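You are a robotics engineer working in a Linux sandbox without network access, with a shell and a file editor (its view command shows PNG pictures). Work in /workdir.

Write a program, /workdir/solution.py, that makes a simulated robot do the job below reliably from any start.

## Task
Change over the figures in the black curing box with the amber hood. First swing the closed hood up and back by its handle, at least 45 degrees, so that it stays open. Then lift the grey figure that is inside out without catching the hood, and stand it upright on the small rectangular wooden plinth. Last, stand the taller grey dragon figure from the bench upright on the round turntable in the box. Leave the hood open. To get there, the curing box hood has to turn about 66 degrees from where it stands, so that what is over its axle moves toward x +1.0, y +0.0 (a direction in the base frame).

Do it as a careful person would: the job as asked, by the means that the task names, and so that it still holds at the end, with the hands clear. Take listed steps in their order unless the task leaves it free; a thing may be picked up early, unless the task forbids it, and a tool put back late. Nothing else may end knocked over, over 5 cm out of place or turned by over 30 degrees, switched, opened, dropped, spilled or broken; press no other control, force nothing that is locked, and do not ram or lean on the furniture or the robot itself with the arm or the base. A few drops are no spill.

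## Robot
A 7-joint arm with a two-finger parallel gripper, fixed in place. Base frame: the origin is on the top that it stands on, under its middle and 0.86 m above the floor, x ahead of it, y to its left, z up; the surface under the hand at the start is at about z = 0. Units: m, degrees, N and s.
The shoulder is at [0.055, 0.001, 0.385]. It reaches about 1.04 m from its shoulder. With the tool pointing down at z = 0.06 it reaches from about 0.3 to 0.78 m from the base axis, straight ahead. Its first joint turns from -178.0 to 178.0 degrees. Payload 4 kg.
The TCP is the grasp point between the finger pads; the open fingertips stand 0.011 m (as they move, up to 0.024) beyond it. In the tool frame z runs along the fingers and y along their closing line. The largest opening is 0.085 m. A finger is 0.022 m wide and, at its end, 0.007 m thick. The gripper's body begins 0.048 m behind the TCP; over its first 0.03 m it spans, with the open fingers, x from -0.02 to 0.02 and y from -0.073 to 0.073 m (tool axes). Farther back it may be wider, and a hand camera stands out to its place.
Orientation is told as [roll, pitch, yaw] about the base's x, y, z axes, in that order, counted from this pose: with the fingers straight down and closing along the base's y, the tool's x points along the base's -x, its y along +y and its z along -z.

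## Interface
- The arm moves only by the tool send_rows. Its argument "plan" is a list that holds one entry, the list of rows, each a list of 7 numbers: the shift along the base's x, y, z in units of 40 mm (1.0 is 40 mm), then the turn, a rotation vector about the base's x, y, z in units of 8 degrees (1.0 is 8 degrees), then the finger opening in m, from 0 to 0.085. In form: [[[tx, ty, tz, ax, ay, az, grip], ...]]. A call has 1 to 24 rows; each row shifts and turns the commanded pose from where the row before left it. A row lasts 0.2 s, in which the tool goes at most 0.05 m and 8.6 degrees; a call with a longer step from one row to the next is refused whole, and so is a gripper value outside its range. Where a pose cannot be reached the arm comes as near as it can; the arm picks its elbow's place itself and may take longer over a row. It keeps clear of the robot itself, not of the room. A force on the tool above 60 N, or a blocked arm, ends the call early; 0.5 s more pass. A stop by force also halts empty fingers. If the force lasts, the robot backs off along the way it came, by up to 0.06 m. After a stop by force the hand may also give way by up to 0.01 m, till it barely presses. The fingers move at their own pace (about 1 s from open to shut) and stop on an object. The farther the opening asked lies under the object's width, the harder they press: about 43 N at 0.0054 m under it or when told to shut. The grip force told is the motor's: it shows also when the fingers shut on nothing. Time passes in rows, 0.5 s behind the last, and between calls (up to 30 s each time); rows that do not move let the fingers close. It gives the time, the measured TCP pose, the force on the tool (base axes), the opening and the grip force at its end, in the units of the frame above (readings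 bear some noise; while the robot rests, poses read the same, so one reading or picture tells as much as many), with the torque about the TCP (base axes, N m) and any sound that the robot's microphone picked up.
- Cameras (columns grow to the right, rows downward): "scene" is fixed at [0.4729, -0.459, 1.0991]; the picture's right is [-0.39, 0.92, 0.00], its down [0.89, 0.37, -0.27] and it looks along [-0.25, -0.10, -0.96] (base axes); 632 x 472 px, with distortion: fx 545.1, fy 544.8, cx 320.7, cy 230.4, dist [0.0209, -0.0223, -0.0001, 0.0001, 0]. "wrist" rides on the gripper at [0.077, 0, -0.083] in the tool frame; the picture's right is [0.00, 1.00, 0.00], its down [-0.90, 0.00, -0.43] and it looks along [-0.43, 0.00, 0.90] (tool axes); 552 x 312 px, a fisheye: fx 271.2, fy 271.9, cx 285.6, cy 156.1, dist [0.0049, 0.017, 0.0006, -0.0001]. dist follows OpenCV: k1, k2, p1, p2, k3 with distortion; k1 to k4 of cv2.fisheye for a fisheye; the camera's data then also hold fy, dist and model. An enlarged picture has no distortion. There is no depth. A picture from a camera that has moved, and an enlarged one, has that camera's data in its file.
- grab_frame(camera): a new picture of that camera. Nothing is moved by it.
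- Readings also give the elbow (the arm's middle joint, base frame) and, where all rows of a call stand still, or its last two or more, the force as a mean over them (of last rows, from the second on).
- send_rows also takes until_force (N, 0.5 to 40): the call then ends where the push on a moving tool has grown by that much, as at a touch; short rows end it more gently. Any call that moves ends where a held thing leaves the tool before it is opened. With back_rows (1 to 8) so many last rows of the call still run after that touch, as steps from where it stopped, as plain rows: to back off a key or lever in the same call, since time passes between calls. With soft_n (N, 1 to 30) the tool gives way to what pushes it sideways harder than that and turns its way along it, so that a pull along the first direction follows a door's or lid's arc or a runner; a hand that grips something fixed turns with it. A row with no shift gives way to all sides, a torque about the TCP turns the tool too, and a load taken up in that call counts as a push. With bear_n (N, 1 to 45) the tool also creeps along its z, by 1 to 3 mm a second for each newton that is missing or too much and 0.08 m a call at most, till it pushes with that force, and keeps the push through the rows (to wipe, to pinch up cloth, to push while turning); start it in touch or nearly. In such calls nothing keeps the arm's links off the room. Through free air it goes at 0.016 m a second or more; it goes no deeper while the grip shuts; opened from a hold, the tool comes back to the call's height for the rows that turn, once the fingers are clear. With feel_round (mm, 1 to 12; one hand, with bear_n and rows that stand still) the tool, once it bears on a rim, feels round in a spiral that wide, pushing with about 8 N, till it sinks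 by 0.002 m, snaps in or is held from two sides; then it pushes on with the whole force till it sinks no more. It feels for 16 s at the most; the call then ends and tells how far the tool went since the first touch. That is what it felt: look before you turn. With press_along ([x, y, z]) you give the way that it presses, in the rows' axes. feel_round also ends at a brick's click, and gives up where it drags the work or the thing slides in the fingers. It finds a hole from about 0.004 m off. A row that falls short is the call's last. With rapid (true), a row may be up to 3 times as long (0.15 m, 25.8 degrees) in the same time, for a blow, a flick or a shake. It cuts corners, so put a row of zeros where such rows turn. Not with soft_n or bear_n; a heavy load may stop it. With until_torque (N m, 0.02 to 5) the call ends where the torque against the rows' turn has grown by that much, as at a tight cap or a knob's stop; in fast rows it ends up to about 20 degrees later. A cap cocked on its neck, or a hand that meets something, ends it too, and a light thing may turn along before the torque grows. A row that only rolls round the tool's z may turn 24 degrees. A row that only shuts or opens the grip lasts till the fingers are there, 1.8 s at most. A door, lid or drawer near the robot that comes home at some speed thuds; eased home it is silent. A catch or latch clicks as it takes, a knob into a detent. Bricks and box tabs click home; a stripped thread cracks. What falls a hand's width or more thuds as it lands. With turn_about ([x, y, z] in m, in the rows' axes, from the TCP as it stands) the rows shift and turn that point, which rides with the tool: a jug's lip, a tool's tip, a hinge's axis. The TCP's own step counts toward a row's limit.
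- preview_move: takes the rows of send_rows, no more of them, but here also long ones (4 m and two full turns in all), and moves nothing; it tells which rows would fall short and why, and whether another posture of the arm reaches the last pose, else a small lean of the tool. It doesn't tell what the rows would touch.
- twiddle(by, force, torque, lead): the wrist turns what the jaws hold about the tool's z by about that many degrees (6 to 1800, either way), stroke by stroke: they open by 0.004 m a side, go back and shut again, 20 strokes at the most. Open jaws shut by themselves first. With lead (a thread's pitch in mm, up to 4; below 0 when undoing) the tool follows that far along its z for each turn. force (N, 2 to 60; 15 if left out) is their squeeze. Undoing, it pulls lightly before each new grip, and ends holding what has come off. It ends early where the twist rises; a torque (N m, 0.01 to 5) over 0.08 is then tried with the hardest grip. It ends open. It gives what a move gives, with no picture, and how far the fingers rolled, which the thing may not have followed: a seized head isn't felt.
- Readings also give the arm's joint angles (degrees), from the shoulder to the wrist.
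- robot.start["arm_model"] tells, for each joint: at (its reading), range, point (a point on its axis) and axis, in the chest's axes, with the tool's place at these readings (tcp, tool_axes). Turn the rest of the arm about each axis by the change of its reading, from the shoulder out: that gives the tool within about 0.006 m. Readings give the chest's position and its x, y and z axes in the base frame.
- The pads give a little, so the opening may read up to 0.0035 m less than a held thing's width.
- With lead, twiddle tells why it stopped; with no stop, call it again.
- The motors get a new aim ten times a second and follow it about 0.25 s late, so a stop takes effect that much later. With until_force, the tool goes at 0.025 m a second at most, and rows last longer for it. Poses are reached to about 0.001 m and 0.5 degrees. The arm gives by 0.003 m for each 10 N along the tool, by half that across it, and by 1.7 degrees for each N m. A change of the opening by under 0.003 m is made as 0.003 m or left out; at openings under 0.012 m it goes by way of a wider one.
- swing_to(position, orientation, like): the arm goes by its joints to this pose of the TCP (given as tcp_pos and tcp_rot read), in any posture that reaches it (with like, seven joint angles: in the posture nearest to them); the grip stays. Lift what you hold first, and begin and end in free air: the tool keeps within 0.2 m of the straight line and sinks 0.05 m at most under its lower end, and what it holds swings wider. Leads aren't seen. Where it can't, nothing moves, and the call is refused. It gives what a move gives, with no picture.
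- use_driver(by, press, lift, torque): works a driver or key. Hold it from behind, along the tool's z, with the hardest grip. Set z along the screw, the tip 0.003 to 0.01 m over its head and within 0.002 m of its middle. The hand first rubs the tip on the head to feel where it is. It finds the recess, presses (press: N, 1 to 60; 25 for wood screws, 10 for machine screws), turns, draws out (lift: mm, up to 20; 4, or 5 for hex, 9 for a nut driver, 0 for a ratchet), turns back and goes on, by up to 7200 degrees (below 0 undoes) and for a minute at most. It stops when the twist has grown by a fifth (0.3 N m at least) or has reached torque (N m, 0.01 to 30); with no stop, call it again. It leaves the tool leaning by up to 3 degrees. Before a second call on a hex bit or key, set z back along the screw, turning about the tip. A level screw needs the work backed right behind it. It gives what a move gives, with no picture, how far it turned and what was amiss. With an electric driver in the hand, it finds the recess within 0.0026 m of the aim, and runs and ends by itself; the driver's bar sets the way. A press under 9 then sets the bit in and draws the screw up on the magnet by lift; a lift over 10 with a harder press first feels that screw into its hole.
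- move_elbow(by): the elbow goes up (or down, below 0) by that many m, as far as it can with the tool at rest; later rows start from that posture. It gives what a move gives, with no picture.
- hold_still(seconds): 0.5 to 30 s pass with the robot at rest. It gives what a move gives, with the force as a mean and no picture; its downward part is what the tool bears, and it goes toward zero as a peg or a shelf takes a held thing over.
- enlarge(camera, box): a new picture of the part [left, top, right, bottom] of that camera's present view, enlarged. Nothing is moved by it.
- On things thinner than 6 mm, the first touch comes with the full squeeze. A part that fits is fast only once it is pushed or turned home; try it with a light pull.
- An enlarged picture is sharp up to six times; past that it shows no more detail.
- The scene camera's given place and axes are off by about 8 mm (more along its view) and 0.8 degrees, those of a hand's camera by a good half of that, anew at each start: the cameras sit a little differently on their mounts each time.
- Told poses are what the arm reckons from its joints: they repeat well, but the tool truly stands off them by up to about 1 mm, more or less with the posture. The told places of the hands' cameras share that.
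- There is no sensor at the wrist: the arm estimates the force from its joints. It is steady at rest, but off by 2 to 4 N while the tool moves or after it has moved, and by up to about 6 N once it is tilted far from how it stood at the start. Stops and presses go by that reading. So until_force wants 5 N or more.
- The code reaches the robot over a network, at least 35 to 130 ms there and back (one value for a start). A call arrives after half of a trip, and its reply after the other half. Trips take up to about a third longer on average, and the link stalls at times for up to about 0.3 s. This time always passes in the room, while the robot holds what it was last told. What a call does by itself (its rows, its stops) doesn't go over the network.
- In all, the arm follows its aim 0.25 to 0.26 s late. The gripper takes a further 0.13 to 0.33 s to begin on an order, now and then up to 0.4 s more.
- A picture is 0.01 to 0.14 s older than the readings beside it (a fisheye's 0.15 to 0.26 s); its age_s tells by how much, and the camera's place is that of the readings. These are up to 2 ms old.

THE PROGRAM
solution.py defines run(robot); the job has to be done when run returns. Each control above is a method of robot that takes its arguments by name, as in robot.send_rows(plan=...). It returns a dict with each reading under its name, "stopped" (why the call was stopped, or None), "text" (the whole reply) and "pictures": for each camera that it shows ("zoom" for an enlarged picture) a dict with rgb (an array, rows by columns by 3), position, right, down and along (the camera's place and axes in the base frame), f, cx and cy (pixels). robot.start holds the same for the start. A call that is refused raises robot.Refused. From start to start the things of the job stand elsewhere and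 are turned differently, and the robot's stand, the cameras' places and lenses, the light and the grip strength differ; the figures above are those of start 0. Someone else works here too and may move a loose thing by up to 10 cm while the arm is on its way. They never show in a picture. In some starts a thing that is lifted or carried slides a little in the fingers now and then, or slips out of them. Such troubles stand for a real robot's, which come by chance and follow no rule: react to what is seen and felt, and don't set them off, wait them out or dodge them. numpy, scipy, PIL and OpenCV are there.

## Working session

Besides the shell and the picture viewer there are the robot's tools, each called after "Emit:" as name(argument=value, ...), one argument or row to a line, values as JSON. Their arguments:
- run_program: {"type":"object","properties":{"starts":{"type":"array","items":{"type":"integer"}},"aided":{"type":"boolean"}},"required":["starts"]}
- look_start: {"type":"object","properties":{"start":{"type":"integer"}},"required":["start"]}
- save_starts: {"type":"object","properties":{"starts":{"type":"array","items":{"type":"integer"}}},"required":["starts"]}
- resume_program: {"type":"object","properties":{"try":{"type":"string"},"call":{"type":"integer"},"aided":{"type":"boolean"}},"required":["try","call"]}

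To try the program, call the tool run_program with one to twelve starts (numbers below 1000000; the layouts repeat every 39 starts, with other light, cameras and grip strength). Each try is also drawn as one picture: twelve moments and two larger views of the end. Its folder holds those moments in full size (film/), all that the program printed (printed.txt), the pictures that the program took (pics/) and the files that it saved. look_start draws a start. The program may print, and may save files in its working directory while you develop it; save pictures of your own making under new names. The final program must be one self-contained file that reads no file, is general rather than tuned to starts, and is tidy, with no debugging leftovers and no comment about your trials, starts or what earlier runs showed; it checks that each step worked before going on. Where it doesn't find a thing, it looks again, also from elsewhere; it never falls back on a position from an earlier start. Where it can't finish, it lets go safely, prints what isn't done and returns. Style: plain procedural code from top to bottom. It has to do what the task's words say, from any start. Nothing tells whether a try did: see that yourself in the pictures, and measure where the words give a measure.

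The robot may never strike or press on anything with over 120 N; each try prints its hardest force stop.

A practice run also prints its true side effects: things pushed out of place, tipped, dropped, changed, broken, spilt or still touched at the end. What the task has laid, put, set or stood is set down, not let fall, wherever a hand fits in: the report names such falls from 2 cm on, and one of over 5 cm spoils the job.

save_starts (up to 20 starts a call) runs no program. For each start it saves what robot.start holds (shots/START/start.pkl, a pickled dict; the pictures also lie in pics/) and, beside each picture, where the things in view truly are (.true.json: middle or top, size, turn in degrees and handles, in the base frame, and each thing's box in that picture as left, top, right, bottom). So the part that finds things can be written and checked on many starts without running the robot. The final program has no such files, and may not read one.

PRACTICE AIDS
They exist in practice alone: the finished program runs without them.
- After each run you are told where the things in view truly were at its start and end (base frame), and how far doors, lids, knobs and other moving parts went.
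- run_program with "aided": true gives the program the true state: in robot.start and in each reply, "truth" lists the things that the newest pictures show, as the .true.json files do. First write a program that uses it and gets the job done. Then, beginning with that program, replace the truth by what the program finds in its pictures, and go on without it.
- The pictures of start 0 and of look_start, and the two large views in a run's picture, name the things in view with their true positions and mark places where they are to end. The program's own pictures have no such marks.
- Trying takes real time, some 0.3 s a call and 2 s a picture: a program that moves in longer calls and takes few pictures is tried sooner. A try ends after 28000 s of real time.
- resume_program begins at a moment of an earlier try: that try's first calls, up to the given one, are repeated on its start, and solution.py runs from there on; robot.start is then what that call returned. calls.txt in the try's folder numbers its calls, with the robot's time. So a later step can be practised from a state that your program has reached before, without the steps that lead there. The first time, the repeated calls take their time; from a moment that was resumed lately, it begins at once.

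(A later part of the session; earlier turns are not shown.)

View /workdir/dev/m0.png

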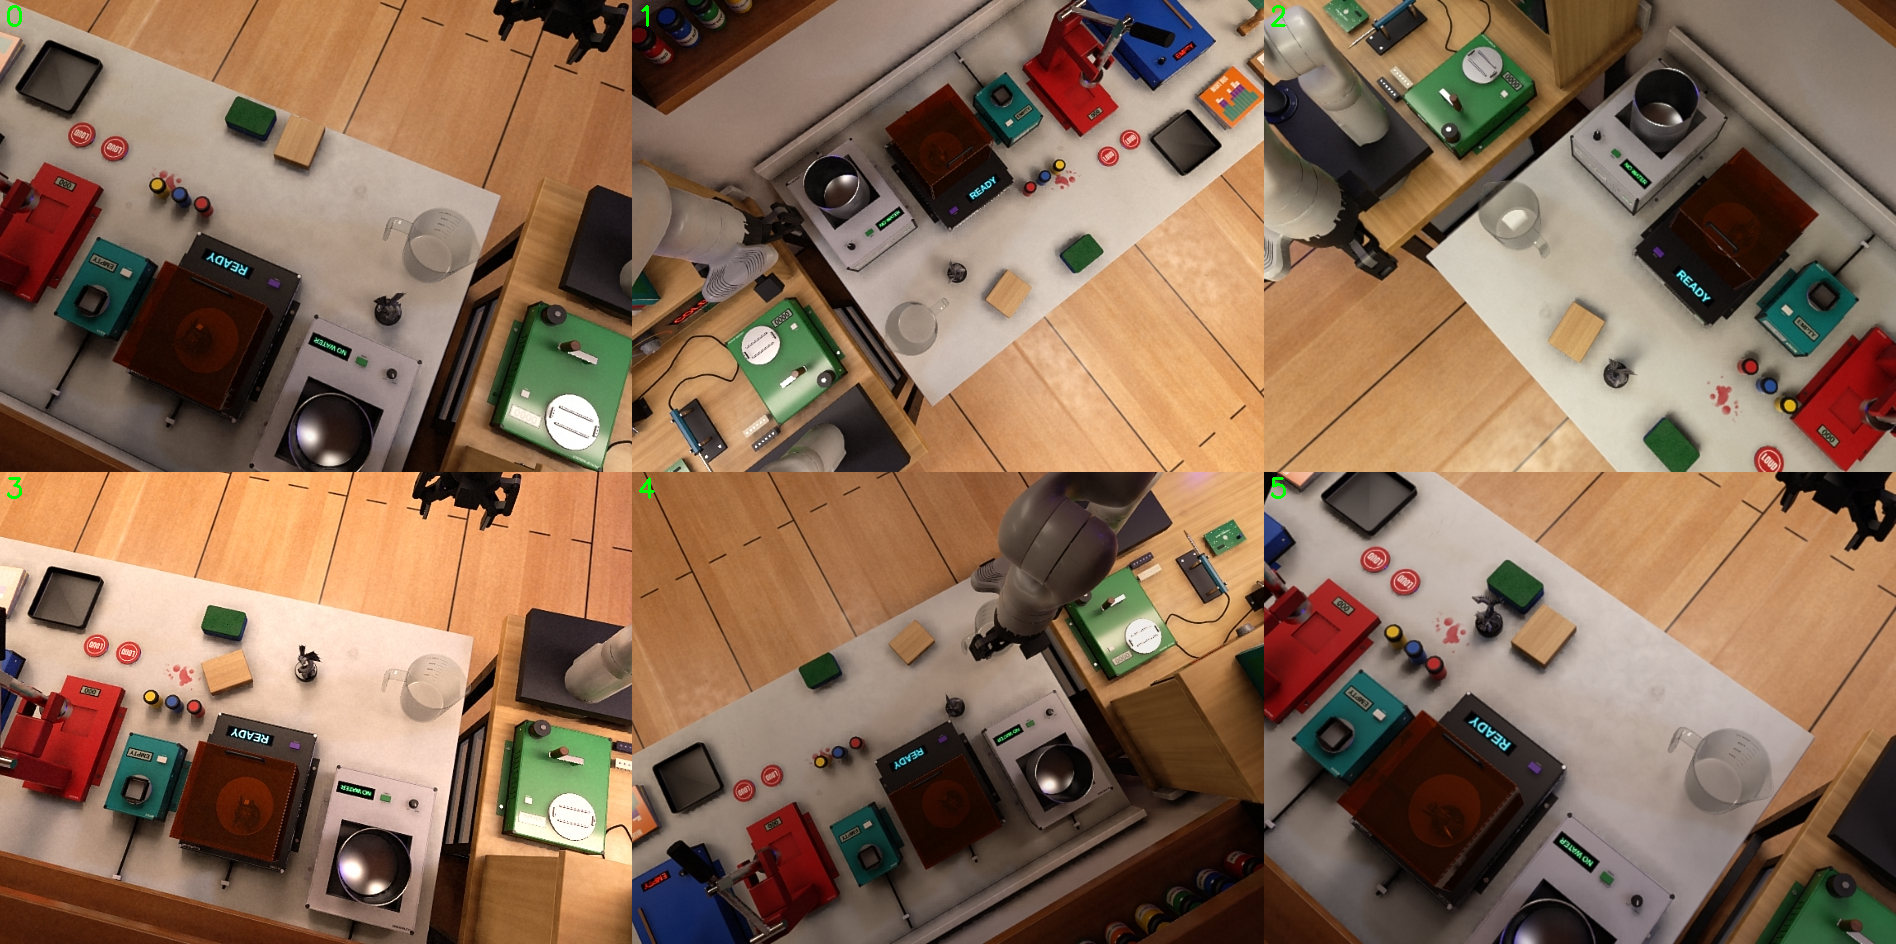

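View /workdir/dev/m12.png

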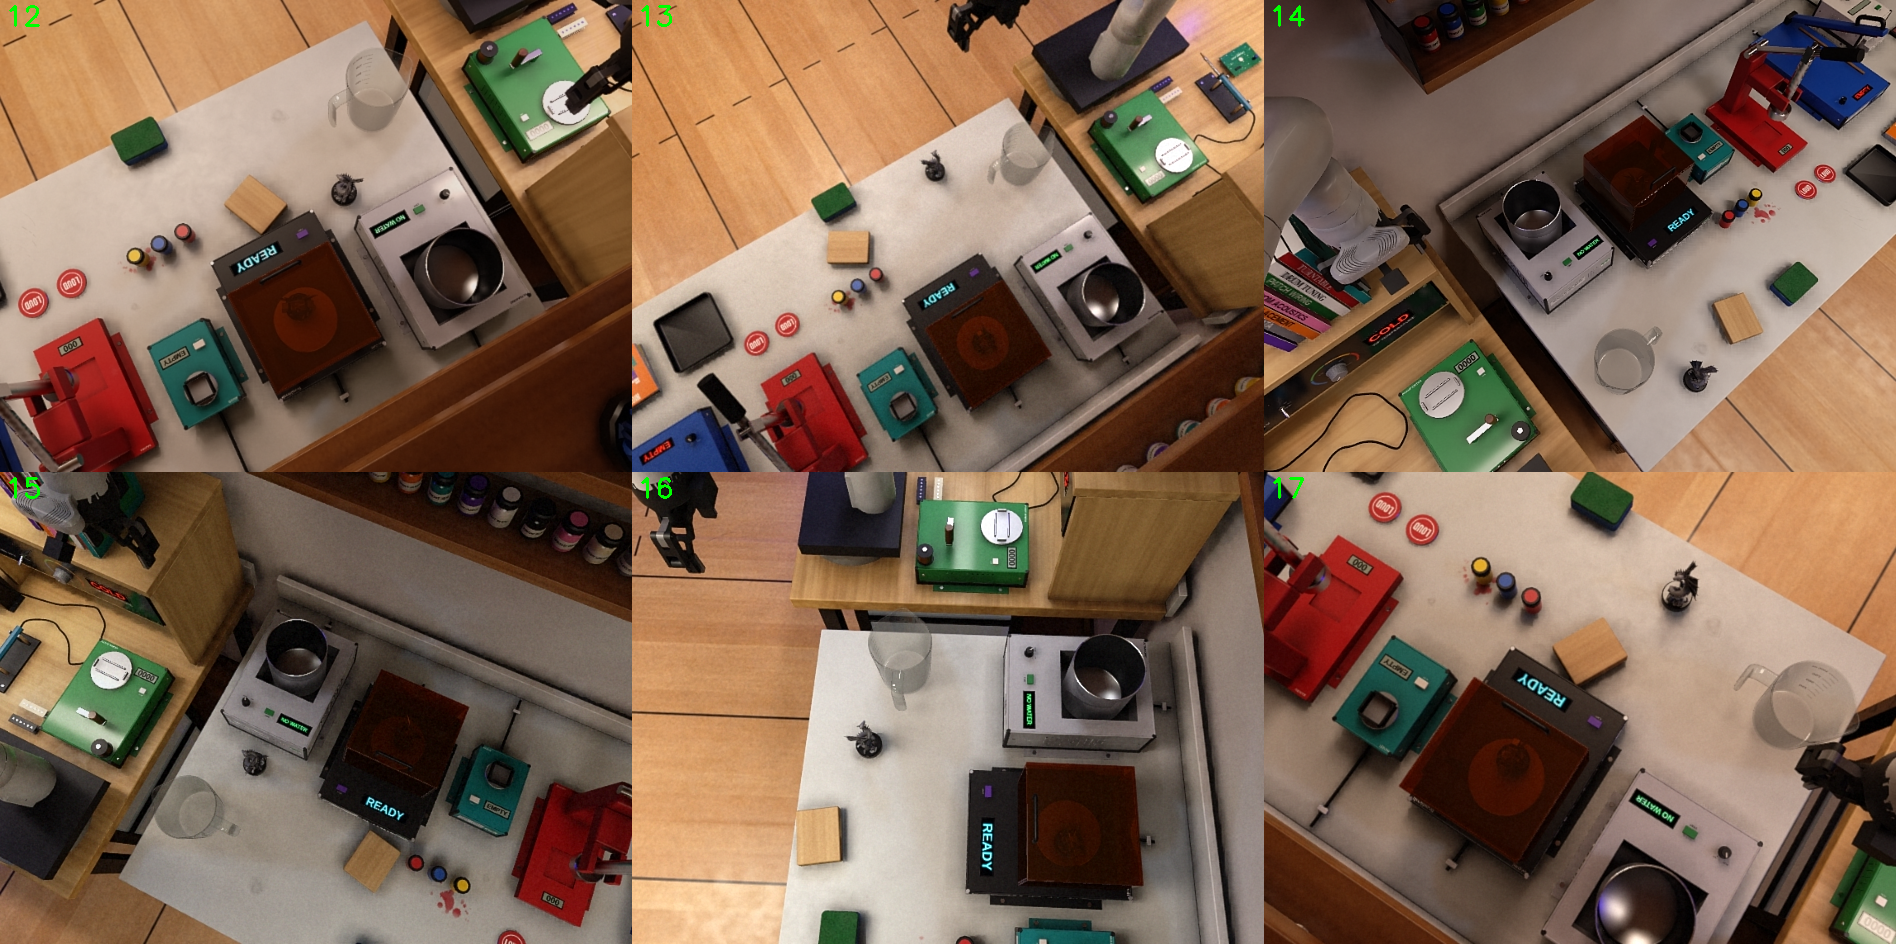

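```bash
cd /workdir; cat > dev/lib.py <<'E'
import numpy as np, cv2, pickle
from scipy.spatial.transform import Rotation as Rot
R0=np.diag([-1.,1,-1])
def rot_of(rpy): return Rot.from_euler('xyz',rpy,degrees=True).as_matrix()@R0
def rpy_of(R): return Rot.from_matrix(R@R0).as_euler('xyz',degrees=True)
def tool(az,tilt,spin=0):
    """fingers lean by tilt toward azimuth az; spin 0: camera on the near/low side"""
    return Rot.from_euler('z',az,degrees=True).as_matrix()@Rot.from_euler('y',-tilt,degrees=True).as_matrix()@Rot.from_euler('z',spin,degrees=True).as_matrix()@R0
class S: pass
st=S()
def init(robot):
    st.r=robot; st.last=robot.start; st.p=np.array(robot.start['tcp_pos']); st.R=rot_of(robot.start['tcp_rot']); st.g=0.085; st.n=0
def rows_to(p0,R0_,p,R,g,step=0.04,ang=8):
    rv=Rot.from_matrix(R@R0_.T).as_rotvec(degrees=True); d=np.array(p)-p0
    n=max(1,int(np.ceil(max(np.linalg.norm(d)/step,np.linalg.norm(rv)/ang))))
    return [list(d/n/0.04)+list(rv/n/8)+[g] for _ in range(n)]
def send(rows,**k):
    for i in range(0,len(rows),24):
        r=st.r.send_rows(plan=[[[float(v) for v in x] for x in rows[i:i+24]]],**k); st.last=r
        if r['stopped']: print('STOP',r['stopped']); break
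    st.p=np.array(r['tcp_pos']); st.R=rot_of(r['tcp_rot'])
    return r
def go(p,R=None,g=None,step=0.04,ang=8,**k):
    if R is None: R=st.R
    if g is not None: st.g=g
    r=send(rows_to(st.p,st.R,p,R,st.g,step,ang),**k)
    print('go',np.round(p,3),np.round(rpy_of(R),1),'->',r['tcp_pos'],r['tcp_rot'],'F',r['force'],'w',r['width'],r['joint angles'],r['elbow'])
    return r
def keep(name,r):
    pickle.dump(r,open(f'{name}.pkl','wb'))
def proj(c,P):
    P=np.atleast_2d(P)-c['position']
    X=np.stack([P@c['right'],P@c['down'],P@c['along']],-1)
    x,y=X[...,0]/X[...,2],X[...,1]/X[...,2]
    m=c.get('model'); d=c.get('dist')
    if m=='fisheye':
        r=np.hypot(X[...,0],X[...,1])+1e-12; t=np.arctan2(r,X[...,2]); td=t*(1+d[0]*t**2+d[1]*t**4+d[2]*t**6+d[3]*t**8)
        x,y=X[...,0]/r*td,X[...,1]/r*td
    elif m=='radial':
        r2=x*x+y*y; k=1+d[0]*r2+d[1]*r2**2+d[4]*r2**3
        x,y=x*k+2*d[2]*x*y+d[3]*(r2+2*x*x),y*k+d[2]*(r2+2*y*y)+2*d[3]*x*y
    return np.stack([c['f']*x+c['cx'],c.get('fy',c['f'])*y+c['cy']],-1)
def zoom(cam,c,P,half,name):
    u=proj(c,P)[0]; H,W=c['rgb'].shape[:2]
    hw=half; hh=half*H/W
    l=np.clip(u[0]-hw,0,W-2*hw); t=np.clip(u[1]-hh,0,H-2*hh)
    r=st.r.enlarge(camera=cam,box=[int(l),int(t),int(l+2*hw),int(t+2*hh)])
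    keep(name,r); return r
E
cat > dev/e1.py <<'E'
def run(robot):
    init(robot)
    T={t['name']:t for t in robot.start['truth']} if isinstance(robot.start['truth'],list) else robot.start['truth']
    print(robot.start['truth'])
    h=T['curing box hood']; hp=np.array(h['handles'][0]); d=np.array(T['raw dragon casting']['centre'])
    c=robot.start['pictures']['scene']
    r=zoom('scene',c,h['centre'],90,'z0'); print(r['text']); print({k:v for k,v in r['pictures']['zoom'].items() if k!='rgb'}, r['pictures']['zoom']['rgb'].shape)
    zoom('scene',c,d,50,'z1')
    r=go([0.2,-0.55,0.35],tool(-45,0)); print(r['text'], r['pictures'].keys())
    r=go(hp+[-0.1,0,0.10],tool(0,20)); keep('a',r)
    r=robot.grab_frame(camera='wrist'); keep('w0',r); print(r['text'])
    zoom('wrist',r['pictures']['wrist'],hp,110,'z2')
    r=go(hp+[-0.08,0.12,0.06],tool(-60,20)); 
    r=robot.grab_frame(camera='wrist'); keep('w1',r)
    zoom('wrist',r['pictures']['wrist'],hp,110,'z3')
    r=go(d+[-0.02,-0.1,0.25],tool(0,0))
    r=go(d+[-0.08,-0.1,0.10],tool(45,20))
    r=robot.grab_frame(camera='wrist'); keep('w2',r)
    zoom('wrist',r['pictures']['wrist'],d,90,'z4')
E
cat dev/lib.py dev/e1.py > solution.py
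```

```text
(no output)
```

Emit:
run_program(
  starts=[0],
  aided=true,
)

```text
start 0: the program ran to its end; ended at 14 s after 13 calls; force stops 0; side effects: none; picture: runs/004_start0/film.png
truly, at the start (base frame, m): curing box hood middle [0.464, -0.69, 0.125], turned to -0.0 degrees (shut 0.0, open 85.0); statue plinth middle [0.018, -0.703, 0.013], turned 2.0 degrees; raw dragon casting middle [0.278, -0.399, 0.053], turned 126.0 degrees; water jug middle [0.145, -0.38, 0.073], turned -90.0 degrees
truly, at the end (base frame, m): curing box hood middle [0.464, -0.69, 0.125], turned to -0.0 degrees (shut 0.0, open 85.0); statue plinth middle [0.018, -0.703, 0.013], turned 2.0 degrees; raw dragon casting middle [0.278, -0.399, 0.053], turned 126.0 degrees; water jug middle [0.145, -0.38, 0.073], turned -90.0 degrees; curing box start button middle [0.32, -0.62, 0.043], slid to -0.0 (shut 0.0, open 0.002); ultrasonic bath start button middle [0.392, -0.415, 0.103], slid to -0.0 (shut 0.0, open 0.002); ultrasonic bath time knob middle [0.39, -0.36, 0.109], turned to 0.0 degrees (shut 0.0, open 60.0); cleaning tank middle [0.52, -0.42, 0.118], turned 0.0 degrees; bright paint pot middle [0.231, -0.82, 0.023], turned 0.0 degrees; pickup winder wire spool middle [0.175, -0.126, 0.076], turned to 0.0 degrees (shut 0.0, open 360.0); bright paint pot middle [0.231, -0.87, 0.023], turned 0.0 degrees; sponge middle [0.011, -0.82, 0.016]; pickup winder zero button middle [0.325, -0.128, 0.063], slid to -0.0 (shut 0.0, open 0.002); pickup winder crank middle [0.225, -0.079, 0.094], turned to 0.0 degrees (shut 0.0, open 360.0); bright paint pot middle [0.231, -0.92, 0.023], turned 0.0 degrees; paint mixer shake button middle [0.415, -0.88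, 0.063], slid to -0.0 (shut 0.0, open 0.002)
truly, parts that move: curing box hood turns from 0 (shut) to 85 (open) degrees: -0 at the start, -0 to -0 on the way, -0 at the end; curing box start button slides from 0 (shut) to 2 (open) mm: -0 at the start, -0 to -0 on the way, -0 at the end; ultrasonic bath start button slides from 0 (shut) to 2 (open) mm: -0 at the start, -0 to -0 on the way, -0 at the end; ultrasonic bath time knob turns from 0 (shut) to 60 (open) degrees: 0 at the start, 0 to 0 on the way, 0 at the end; paint mixer shake button slides from 0 (shut) to 2 (open) mm: -0 at the start, -0 to -0 on the way, -0 at the end; paint mixer spinning cup turns from 0 (shut) to 360 (open) degrees: 0 at the start, 0 to 0 on the way, 0 at the end; badge press lever turns from 0 (shut) to 35 (open) degrees: -0 at the start, -0 to -0 on the way, -0 at the end; badge press ram slides from 0 (shut) to 87 (open) mm: -0 at the start, -0 to -0 on the way, -0 at the end
[{'name': 'curing box hood', 'centre': [0.464, -0.69, 0.125], 'handles': [[0.387, -0.69, 0.197]], 'moves': 'turns', 'axis': [0.0, 1.0, 0.0], 'pivot': [0.557, -0.69, 0.044], 'now': -0.0, 'shut_open': [0.0, 85.0]}, {'name': 'statue plinth', 'centre': [0.018, -0.703, 0.013], 'size': [0.1, 0.08, 0.025], 'yaw': 2.0, 'tilt': 0, 'foot_top_z': [0.0, 0.025]}, {'name': 'raw dragon casting', 'centre': [0.278, -0.399, 0.053], 'size': [0.059, 0.052, 0.106], 'yaw': 126.0, 'tilt': 0, 'foot_top_z': [0.0, 0.106]}, {'name': 'water jug', 'centre': [0.145, -0.38, 0.073], 'size': [0.173, 0.12, 0.145], 'yaw': -90.0, 'tilt': 0, 'foot_top_z': [0.0, 0.145], 'handles': [[0.145, -0.46, 0.08]]}]
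3.50 times; it has an f, cx and cy of its own
{'position': array([ 0.4729, -0.459 ,  1.0991]), 'right': array([-0.3883,  0.9215,  0.    ]), 'down': array([ 0.8873,  0.3739, -0.2702]), 'along': array([-0.249 , -0.1049, -0.9628]), 'f': 1909.2, 'cx': 730.6, 'cy': -96.7, 'age_s': 0.048} (472, 632, 3)
go [ 0.2  -0.55  0.35] [  0.   0. -45.] -> [0.1992, -0.55, 0.3501] [-0.2, 0.1, -44.9] F [-0.1, -0.1, 2.6] w 0.0851 [-72.3, 37.7, 7.1, 62.9, -4.2, 79.5, -146.2] [0.133, -0.2481, 0.7169]
t: 3.3
tcp_pos: [0.1992, -0.55, 0.3501]
tcp_rot: [-0.2, 0.1, -44.9]
force: [-0.1, -0.1, 2.6]
wrist_torque: [0.02, 0.22, -0.19]
width: 0.0851
finger_force: 0.0
joint angles: [-72.3, 37.7, 7.1, 62.9, -4.2, 79.5, -146.2]
elbow: [0.133, -0.2481, 0.7169]
joints allow a turn about the tool's z of: [40.0, -360.0]
chest position: [0.0001, 0.0001, 0.3849]
chest axes: [[1.0, 0.0, 0.0], [0.0, 1.0, 0.0], [0.0, 0.0, 1.0]] dict_keys([])
go [ 0.287 -0.69   0.297] [  0. -20.   0.] -> [0.2879, -0.6891, 0.2964] [0.3, -20.1, -0.1] F [-0.8, 2.4, 0.5] w 0.0851 [-81.0, 68.3, -8.7, 13.7, -11.6, 94.2, -103.2] [0.1161, -0.3871, 0.5421]
taken
go [ 0.307 -0.57   0.257] [  0. -20. -60.] -> [0.3073, -0.57, 0.2561] [0.1, -20.3, -60.1] F [-1.9, -0.4, 0.7] w 0.0851 [-62.5, 37.1, 9.2, 86.9, -14.4, 37.1, -161.1] [0.173, -0.2279, 0.7199]
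go [ 0.258 -0.499  0.303] [0. 0. 0.] -> [0.2577, -0.4992, 0.3042] [-0.3, 0.3, 0.3] F [0.3, -1.6, 2.3] w 0.0851 [-70.0, 35.4, -2.9, 76.0, 2.2, 68.5, -112.9] [0.1379, -0.231, 0.728]
go [ 0.198 -0.499  0.153] [ -0. -20.  45.] -> [0.1987, -0.4994, 0.1529] [0.2, -20.2, 44.6] F [1.2, -2.1, 1.4] w 0.0851 [-95.1, 55.0, -21.8, 75.7, 1.5, 63.4, -55.9] [0.024, -0.341, 0.628]
```

```bash
cd /workdir/runs/004_start0; ls . pics; cat calls.txt | cut -c1-200; python3 -c "
import pickle,cv2,numpy as np
def L(n):
    r=pickle.load(open(n+'.pkl','rb')); p=list(r['pictures'].values())[0]; im=p['rgb'][:,:,::-1]
    im=(255*(im/255.)**0.7).astype(np.uint8)
    return cv2.resize(im,(632,int(im.shape[0]*632/im.shape[1])))
a=np.hstack([L('z0'),L('z1'),np.zeros_like(L('z0'))]);b=np.hstack([L('w0'),L('w1'),L('w2')]);c=np.hstack([L('z2'),L('z3'),L('z4')])
cv2.imwrite('/workdir/dev/v.png',np.vstack([a,b,c]))
"
```

```text
.:
a.pkl
calls.txt
film
film.png
pics
printed.txt
solution.py
w0.pkl
w1.pkl
w2.pkl
z0.pkl
z1.pkl
z2.pkl
z3.pkl
z4.pkl

pics:
000_scene.json
000_scene.png
000_wrist.json
000_wrist.png
001_zoom.json
001_zoom.png
002_zoom.json
002_zoom.png
006_wrist.json
006_wrist.png
007_zoom.json
007_zoom.png
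009_wrist.json
009_wrist.png
010_zoom.json
010_zoom.png
014_wrist.json
014_wrist.png
015_zoom.json
015_zoom.png
1 0.1 s enlarge
2 0.1 s enlarge
3 3.3 s send_rows
4 6.2 s send_rows
5 6.3 s grab_frame
6 6.4 s enlarge
7 9.5 s send_rows
8 9.6 s grab_frame
9 9.7 s enlarge
10 11.9 s send_rows
11 13.9 s send_rows
12 14.0 s grab_frame
13 14.1 s enlarge
```

View /workdir/dev/v.png

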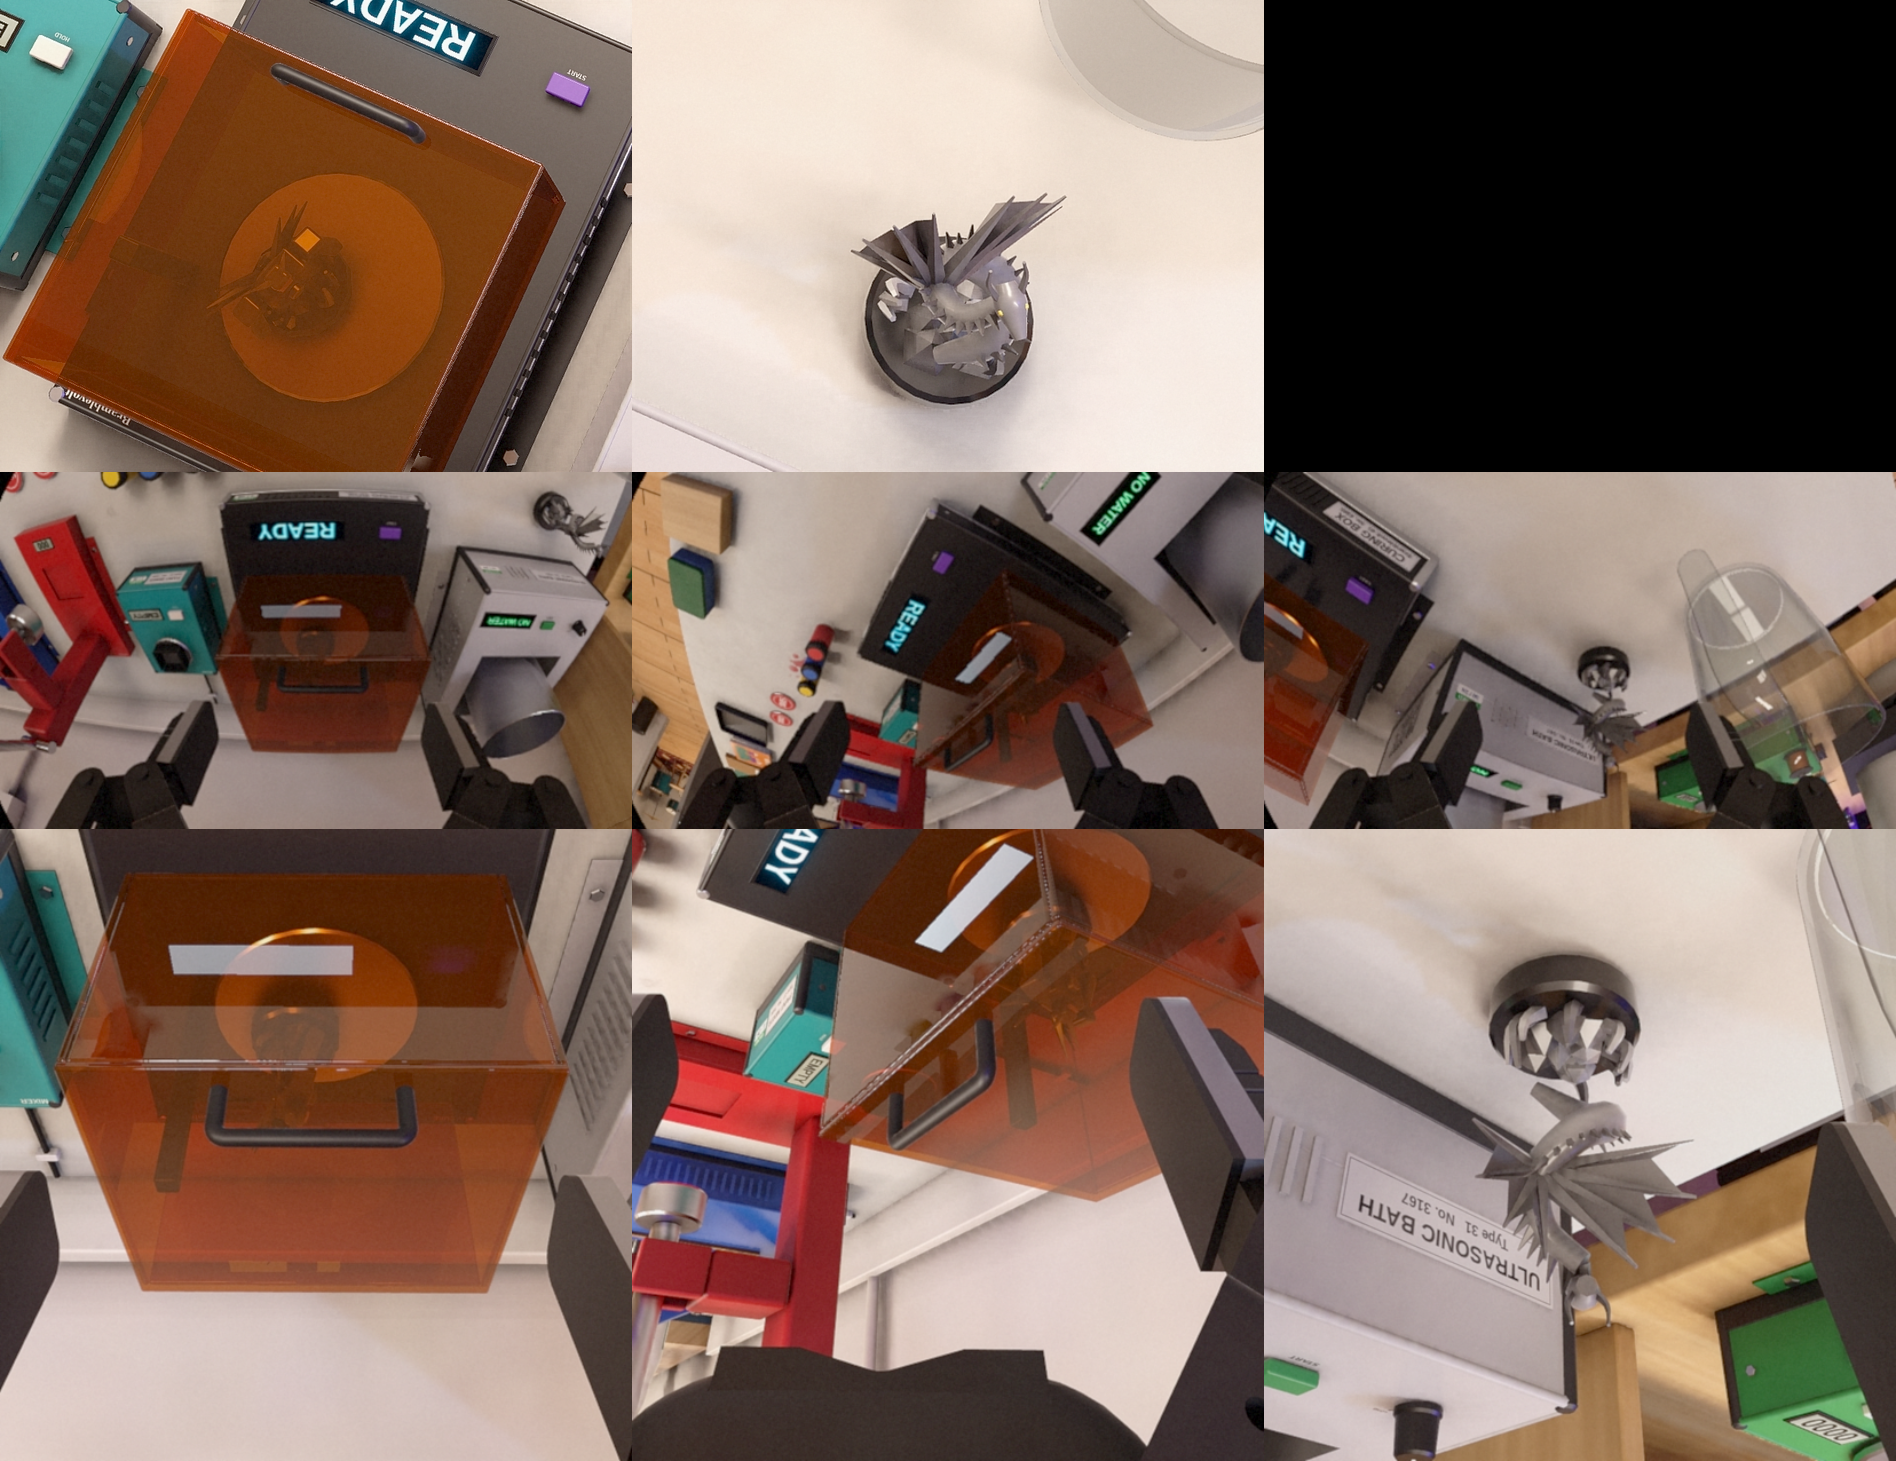

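View /workdir/runs/004_start0/film.png

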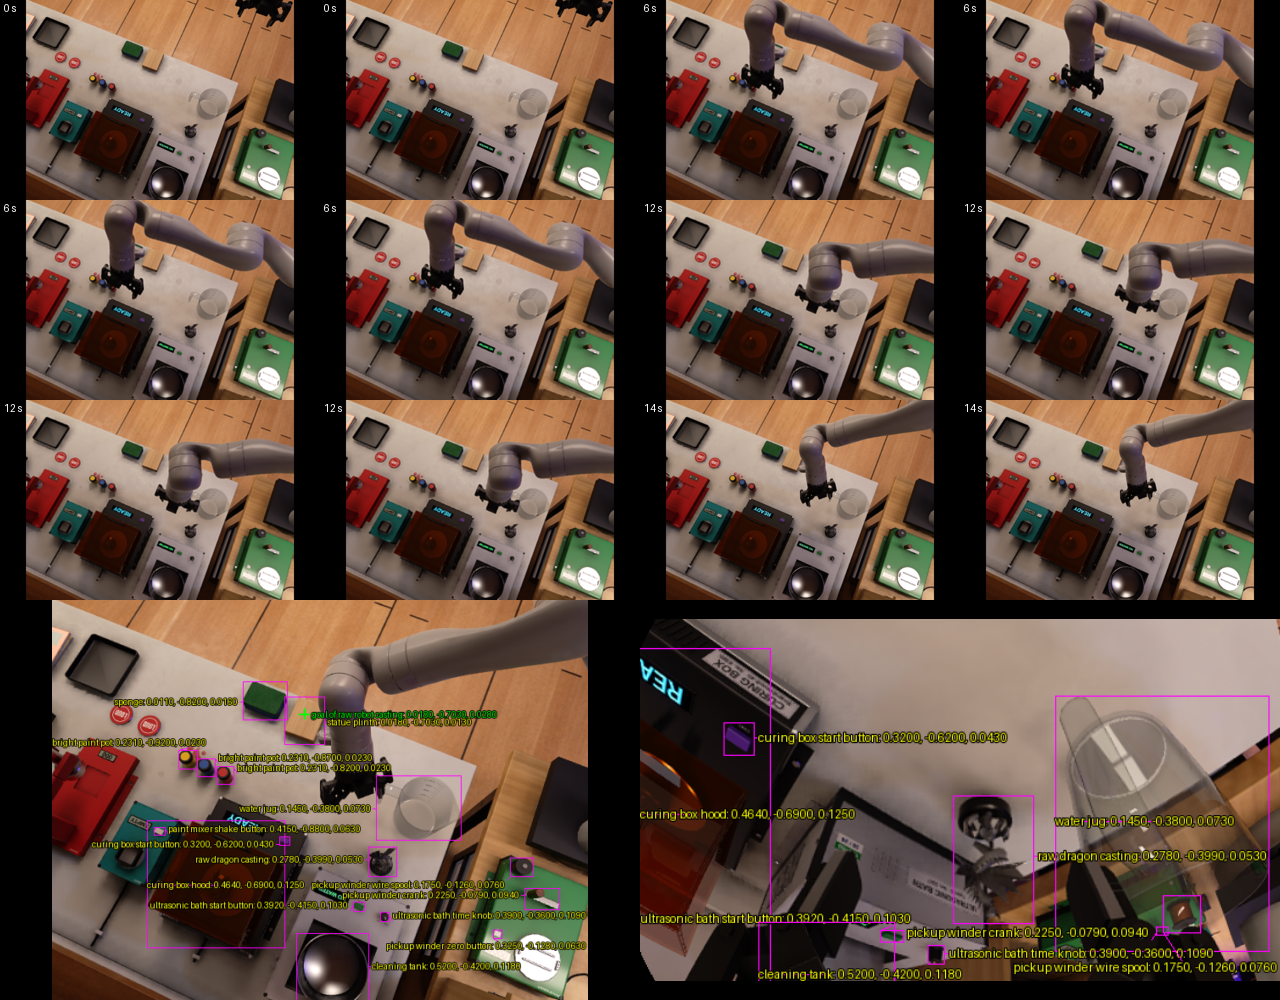

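```bash
cd /workdir; cat > dev/kin.py <<'E'
import numpy as np, pickle
from scipy.spatial.transform import Rotation as Rot
from lib import *
class Arm:
    def __init__(s,start):
        m=start['arm_model']; s.at=np.array(m['at']); s.rng=np.array(m['range']); c=np.array(start['chest position'])
        s.pt=np.array(m['point'])+c; s.ax=np.array(m['axis']); s.ax/=np.linalg.norm(s.ax,axis=1)[:,None]
        s.tcp=np.array(m['tcp'])+c; s.R=np.array(m['tool_axes']).T
    def fk(s,q):
        R=np.eye(3); t=np.zeros(3); P=[];A=[]
        for i in range(7):
            P.append(R@s.pt[i]+t); A.append(R@s.ax[i])
            Q=Rot.from_rotvec(s.ax[i]*np.radians(q[i]-s.at[i])).as_matrix()
            t=t+R@(s.pt[i]-Q@s.pt[i]); R=R@Q
        return R@s.tcp+t,R@s.R,np.array(P),np.array(A)
    def ik(s,p,R,q,it=100):
        q=np.array(q,float)
        for _ in range(it):
            p1,R1,P,A=s.fk(q)
            e=np.r_[p-p1,0.3*Rot.from_matrix(R@R1.T).as_rotvec()]
            J=np.vstack([np.cross(A,p1-P).T,0.3*A.T])
            dq=J.T@np.linalg.solve(J@J.T+1e-4*np.eye(6),e)
            N=np.eye(7)-np.linalg.pinv(J)@J
            g=np.zeros(7); g[2]=-0.3*np.radians(q[2])
            dq+=N@g
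            dq*=min(1,0.3/np.abs(dq).max())
            q=np.clip(q+np.degrees(dq),s.rng[:,0],s.rng[:,1])
            if np.abs(dq).max()<1e-4: break
        return q,np.linalg.norm(e)
def ray(c,u):
    u=np.atleast_2d(np.array(u,float)); x=(u[:,0]-c['cx'])/c['f']; y=(u[:,1]-c['cy'])/c.get('fy',c['f'])
    return x[:,None]*c['right']+y[:,None]*c['down']+c['along']
def tri(obs):
    A=np.zeros((3,3));b=np.zeros(3)
    for c,u in obs:
        d=ray(c,u)[0]; d/=np.linalg.norm(d); M=np.eye(3)-np.outer(d,d); A+=M; b+=M@c['position']
    return np.linalg.solve(A,b)
def onz(c,u,z):
    d=ray(c,u); return c['position']+d*((z-c['position'][2])/d[:,2])[:,None]
def pic(path):
    r=pickle.load(open(path,'rb')); return list(r['pictures'].values())[0]
E
cd dev; cat > t1.py <<'E'
from kin import *
np.set_printoptions(precision=4,suppress=True)
d='../runs/004_start0/'
z0,z2,z3=[pic(d+n+'.pkl') for n in('z0','z2','z3')]
print(z2['rgb'].shape,z2['f'],z2['position'])
k=z2['rgb'].shape[1]/632
def a(x,y): return (x*k,(y-829)*k)
def b(x,y): return ((x-632)*k,(y-829)*k)
for n,u0,u2,u3 in [('hl',(275,70),(214,1137),(895,1142)),('hr',(420,132),(407,1137),(985,1078)),('cfl',(187,10),(55,1062),(822,1135)),('cfr',(542,166),(568,1066),(1055,918)),('cbr',(410,480),(489,1292),(1264,1095)),('cbl',(4,357),(141,1290),(1098,1200)),('foot',(565,203),(505,875),None)]:
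    o=[(z2,a(*u2))]+([(z3,b(*u3))] if u3 else [])
    print(n,tri(o) if u3 else None,tri(o+[(z0,u0)]))
print(onz(z0,[(220,287),(444,287),(332,173),(332,402)],0.05))
print(onz(z2,[a(216,1005),a(417,1005),a(316,929),a(316,1082)],0.05))
s=pickle.load(open('../shots/0/start.pkl','rb')); arm=Arm(s)
print(arm.fk([-81.0, 68.3, -8.7, 13.7, -11.6, 94.2, -103.2])[0], rpy_of(arm.fk([-81.0, 68.3, -8.7, 13.7, -11.6, 94.2, -103.2])[1]))
def hood_tool(al,be,flip=1):
    return Rot.from_euler('y',-al,degrees=True).as_matrix()@Rot.from_euler('x',-be,degrees=True).as_matrix()@Rot.from_euler('z',90*flip,degrees=True).as_matrix()@R0
piv=np.array([0.557,-0.69,0.044]); h=np.array([0.387,-0.68,0.197])
for be in (30,40,50):
  for flip in (1,-1):
    q=np.array([-60,40,0,70,0,50,-100.])
    for th,al in ((0,55),(30,40),(50,30),(66,25),(75,25),(83,25)):
        p=piv+Rot.from_euler('y',th,degrees=True).apply(h-piv); R=hood_tool(al,be,flip); p=p-0.012*R[:,2]
        q,e=arm.ik(p,R,q); print(be,flip,th,al,q.round(0),round(e,4),arm.fk(q)[2][5].round(2),(p+R@[0.077,0,-0.083]).round(2))
E
python3 t1.py
```

```text
(552, 552, 3) 616.2 [ 0.1877 -0.6892  0.3507]
hl [ 0.387  -0.7269  0.1956] [ 0.3951 -0.73    0.1907]
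hr [ 0.3867 -0.6585  0.1966] [ 0.3945 -0.6568  0.1917]
cfl [ 0.3761 -0.787   0.1712] [ 0.3832 -0.7915  0.166 ]
cfr [ 0.3756 -0.5978  0.1717] [ 0.3844 -0.597   0.165 ]
cbr [ 0.482  -0.6148  0.2033] [ 0.5305 -0.6088  0.183 ]
cbl [ 0.5575 -0.7882  0.1724] [ 0.5693 -0.7934  0.1674]
foot None [ 0.3907 -0.5926  0.023 ]
[[ 0.5071 -0.7439  0.05  ]
 [ 0.4601 -0.6324  0.05  ]
 [ 0.4283 -0.7152  0.05  ]
 [ 0.5377 -0.6617  0.05  ]]
[[ 0.4577 -0.7489  0.05  ]
 [ 0.4579 -0.6339  0.05  ]
 [ 0.405  -0.6914  0.05  ]
 [ 0.5237 -0.6921  0.05  ]]
[ 0.2881 -0.6889  0.2961] [  0.3268 -20.0352  -0.0395]
30 1 0 55 [ -79.   57.   -0.   89.   69.  -40. -108.] 0.0 [ 0.16 -0.52  0.36] [ 0.29 -0.7   0.27]
30 1 30 40 [ -65.   49.    0.   76.  115.  -19. -160.] 0.0 [ 0.31 -0.52  0.47] [ 0.41 -0.7   0.35]
30 1 50 30 [ -42.   57.   31.   58.  129.  -35. -175.] 0.0945 [ 0.43 -0.52  0.51] [ 0.5  -0.7   0.38]
30 1 66 25 [ -38.   66.   41.   38.  135.  -46. -175.] 0.1903 [ 0.51 -0.52  0.51] [ 0.58 -0.7   0.37]
30 1 75 25 [ -40.   71.   39.   26.  142.  -49. -175.] 0.2363 [ 0.54 -0.52  0.5 ] [ 0.61 -0.7   0.36]
30 1 83 25 [ -44.   79.   18.    8.  167.  -56. -175.] 0.2948 [ 0.57 -0.52  0.48] [ 0.64 -0.7   0.34]
30 -1 0 55 [ -79.   57.   -0.   89. -111.   40. -108.] 0.0 [ 0.16 -0.52  0.36] [ 0.35 -0.57  0.22]
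30 -1 30 40 [ -65.   49.    0.   76.  -65.   19. -160.] 0.0 [ 0.31 -0.52  0.47] [ 0.46 -0.57  0.3 ]
30 -1 50 30 [ -42.   57.   31.   58.  -51.   35. -175.] 0.0938 [ 0.43 -0.52  0.51] [ 0.54 -0.57  0.31]
30 -1 66 25 [ -38.   66.   41.   38.  -45.   46. -175.] 0.1896 [ 0.51 -0.52  0.51] [ 0.61 -0.57  0.3 ]
30 -1 75 25 [ -40.   71.   39.   26.  -38.   49. -175.] 0.2357 [ 0.54 -0.52  0.5 ] [ 0.64 -0.57  0.29]
30 -1 83 25 [ -45.   79.   18.    8.  -13.   56. -175.] 0.2945 [ 0.57 -0.52  0.48] [ 0.67 -0.57  0.27]
40 1 0 55 [-75.  56.  -0.  97.  42. -42. -85.] 0.0 [ 0.19 -0.47  0.34] [ 0.29 -0.68  0.27]
40 1 30 40 [-61.  48.  -0.  85.  44.  -9. -91.] 0.0 [ 0.33 -0.47  0.45] [ 0.41 -0.68  0.36]
40 1 50 30 [-51.  53.  -0.  67.  27.  14. -73.] 0.0 [ 0.44 -0.47  0.49] [ 0.5  -0.68  0.38]
40 1 66 25 [-46.  61.   0.  49.  27.  28. -73.] 0.0 [ 0.52 -0.47  0.48] [ 0.58 -0.68  0.37]
40 1 75 25 [-44.  66.  -0.  40.  27.  33. -73.] 0.0 [ 0.56 -0.47  0.47] [ 0.61 -0.68  0.36]
40 1 83 25 [-42.  71.  -0.  31.  26.  37. -72.] 0.0 [ 0.58 -0.47  0.45] [ 0.64 -0.68  0.34]
40 -1 0 55 [-107.   74.  -56.   96.   -2.  -23. -175.] 0.0363 [ 0.19 -0.47  0.34] [ 0.37 -0.56  0.21]
40 -1 30 40 [ -73.   51.  -23.   84.  -38.   -9. -175.] 0.0111 [ 0.33 -0.47  0.45] [ 0.47 -0.56  0.28]
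40 -1 50 30 [ -35.   56.   36.   68.  -59.   20. -175.] 0.0685 [ 0.44 -0.47  0.49] [ 0.55 -0.56  0.29]
40 -1 66 25 [ -28.   67.   54.   51.  -55.   34. -175.] 0.1755 [ 0.52 -0.47  0.48] [ 0.62 -0.56  0.28]
40 -1 75 25 [ -29.   72.   56.   42.  -52.   37. -175.] 0.2201 [ 0.56 -0.47  0.47] [ 0.65 -0.56  0.27]
40 -1 83 25 [ -30.   76.   56.   33.  -47.   40. -175.] 0.2653 [ 0.58 -0.47  0.45] [ 0.68 -0.56  0.25]
50 1 0 55 [-70.  57.   0. 103.  18. -49. -68.] 0.0 [ 0.22 -0.43  0.32] [ 0.29 -0.66  0.27]
50 1 30 40 [-56.  49.   0.  90. -14. -20. -37.] 0.0 [ 0.35 -0.43  0.42] [ 0.41 -0.66  0.35]
50 1 50 30 [-33.  55.  29.  74.  -7.   2. -59.] 0.0 [ 0.46 -0.43  0.45] [ 0.5  -0.66  0.38]
50 1 66 25 [ -42.   61.    0.   56.   63.   26. -109.] 0.0 [ 0.54 -0.43  0.45] [ 0.58 -0.66  0.37]
50 1 75 25 [ -40.   66.   -0.   48.   58.   29. -104.] 0.0 [ 0.57 -0.43  0.44] [ 0.61 -0.66  0.36]
50 1 83 25 [ -39.   71.   -0.   39.   53.   32. -100.] 0.0 [ 0.6  -0.43  0.42] [ 0.64 -0.66  0.34]
50 -1 0 55 [-102.   74.  -53.  101.   -2.  -43. -175.] 0.0559 [ 0.22 -0.43  0.32] [ 0.39 -0.56  0.2 ]
50 -1 30 40 [ -71.   53.  -25.   89.  -35.  -27. -175.] 0.0336 [ 0.35 -0.43  0.42] [ 0.48 -0.56  0.26]
50 -1 50 30 [ -47.   53.    0.   73.  -88.  -16. -141.] 0.0 [ 0.46 -0.43  0.45] [ 0.56 -0.56  0.27]
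50 -1 66 25 [ -42.   61.   -0.   56. -117.  -26. -110.] 0.0 [ 0.54 -0.43  0.45] [ 0.63 -0.56  0.26]
50 -1 75 25 [ -40.   66.   -0.   48. -122.  -29. -104.] 0.0 [ 0.57 -0.43  0.43] [ 0.66 -0.56  0.25]
50 -1 83 25 [ -39.   71.   -0.   39. -126.  -32. -100.] 0.0 [ 0.6  -0.43  0.42] [ 0.69 -0.56  0.23]
```

```bash
cd /workdir; cat >> dev/lib.py <<'E'
def hood_tool(al,be,flip=1):
    return Rot.from_euler('y',-al,degrees=True).as_matrix()@Rot.from_euler('x',-be,degrees=True).as_matrix()@Rot.from_euler('z',90*flip,degrees=True).as_matrix()@R0
def truth(r): return {t['name']:t for t in r['truth']}
E
cat > dev/e2.py <<'E'
def run(robot):
    init(robot)
    T=truth(robot.start)
    h=T['curing box hood']; hp=np.array(h['handles'][0]); piv=np.array(h['pivot'])
    R=hood_tool(25,38)
    go([0.25,-0.5,0.36],tool(20,10),g=0.028)
    go(hp-0.08*R[:,2],R)
    r=robot.grab_frame(camera='wrist'); keep('w0',r)
    go(hp-0.014*R[:,2],R,step=0.01,until_force=8)
    r=robot.grab_frame(camera='wrist'); keep('w1',r)
    zoom('wrist',r['pictures']['wrist'],hp,80,'z1')
    go(st.p,g=0.0)
    r=robot.hold_still(seconds=0.5); print(r['text'])
    off=st.p-hp
    for th in range(10,81,10):
        rows=[];p0=st.p
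        for t in (th-7.5,th-5,th-2.5,th):
            p=piv+Rot.from_euler('y',t,degrees=True).apply(hp-piv)+off
            rows+=rows_to(p0,st.R if not rows else R,p,R,0.0); p0=p
        r=send(rows)
        print(th,r['tcp_pos'],np.round(p,4),r['tcp_rot'],r['force'],r['wrist_torque'],r['width'],r['joint angles'],r['elbow'])
        if th in (40,80):
            r=robot.grab_frame(camera='wrist'); keep(f'w{th}',r); print(truth(r).get('curing box hood'))
            zoom('wrist',r['pictures']['wrist'],st.p,80,f'z{th}')
    go(st.p,g=0.022)
    go(st.p-0.06*R[:,2],step=0.015)
    go([0.3,-0.55,0.36],tool(0,25),g=0.085)
    r=robot.grab_frame(camera='scene'); keep('s1',r); print(r['truth'])
    c=r['pictures']['scene']
    zoom('scene',c,[0.465,hp[1],0.08],55,'zs')
E
cat dev/lib.py dev/e2.py > solution.py
cat > dev/show.py <<'E'
import sys,pickle,cv2,numpy as np
def L(n,W,H):
    if n.endswith('.png') or n.endswith('.jpg'): im=cv2.imread(n)
    else:
        r=pickle.load(open(n+'.pkl','rb')); p=list(r['pictures'].values())[0]; im=p['rgb'][:,:,::-1]
    im=(255*(im/255.)**0.7).astype(np.uint8)
    k=min(W/im.shape[1],H/im.shape[0]); im=cv2.resize(im,None,fx=k,fy=k,interpolation=cv2.INTER_AREA)
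    o=np.zeros((H,W,3),np.uint8); o[:im.shape[0],:im.shape[1]]=im[:H,:W]
    cv2.putText(o,n.split('/')[-1],(3,14),0,0.5,(0,255,0),1)
    return o
d=sys.argv[1]; cols=int(sys.argv[2]); W=int(sys.argv[3]); H=int(sys.argv[4])
ims=[L(d+'/'+n,W,H) for n in sys.argv[5:]]
while len(ims)%cols: ims.append(np.zeros_like(ims[0]))
cv2.imwrite('/workdir/dev/v.png',np.vstack([np.hstack(ims[i:i+cols]) for i in range(0,len(ims),cols)]))
E
```

```text
(no output)
```

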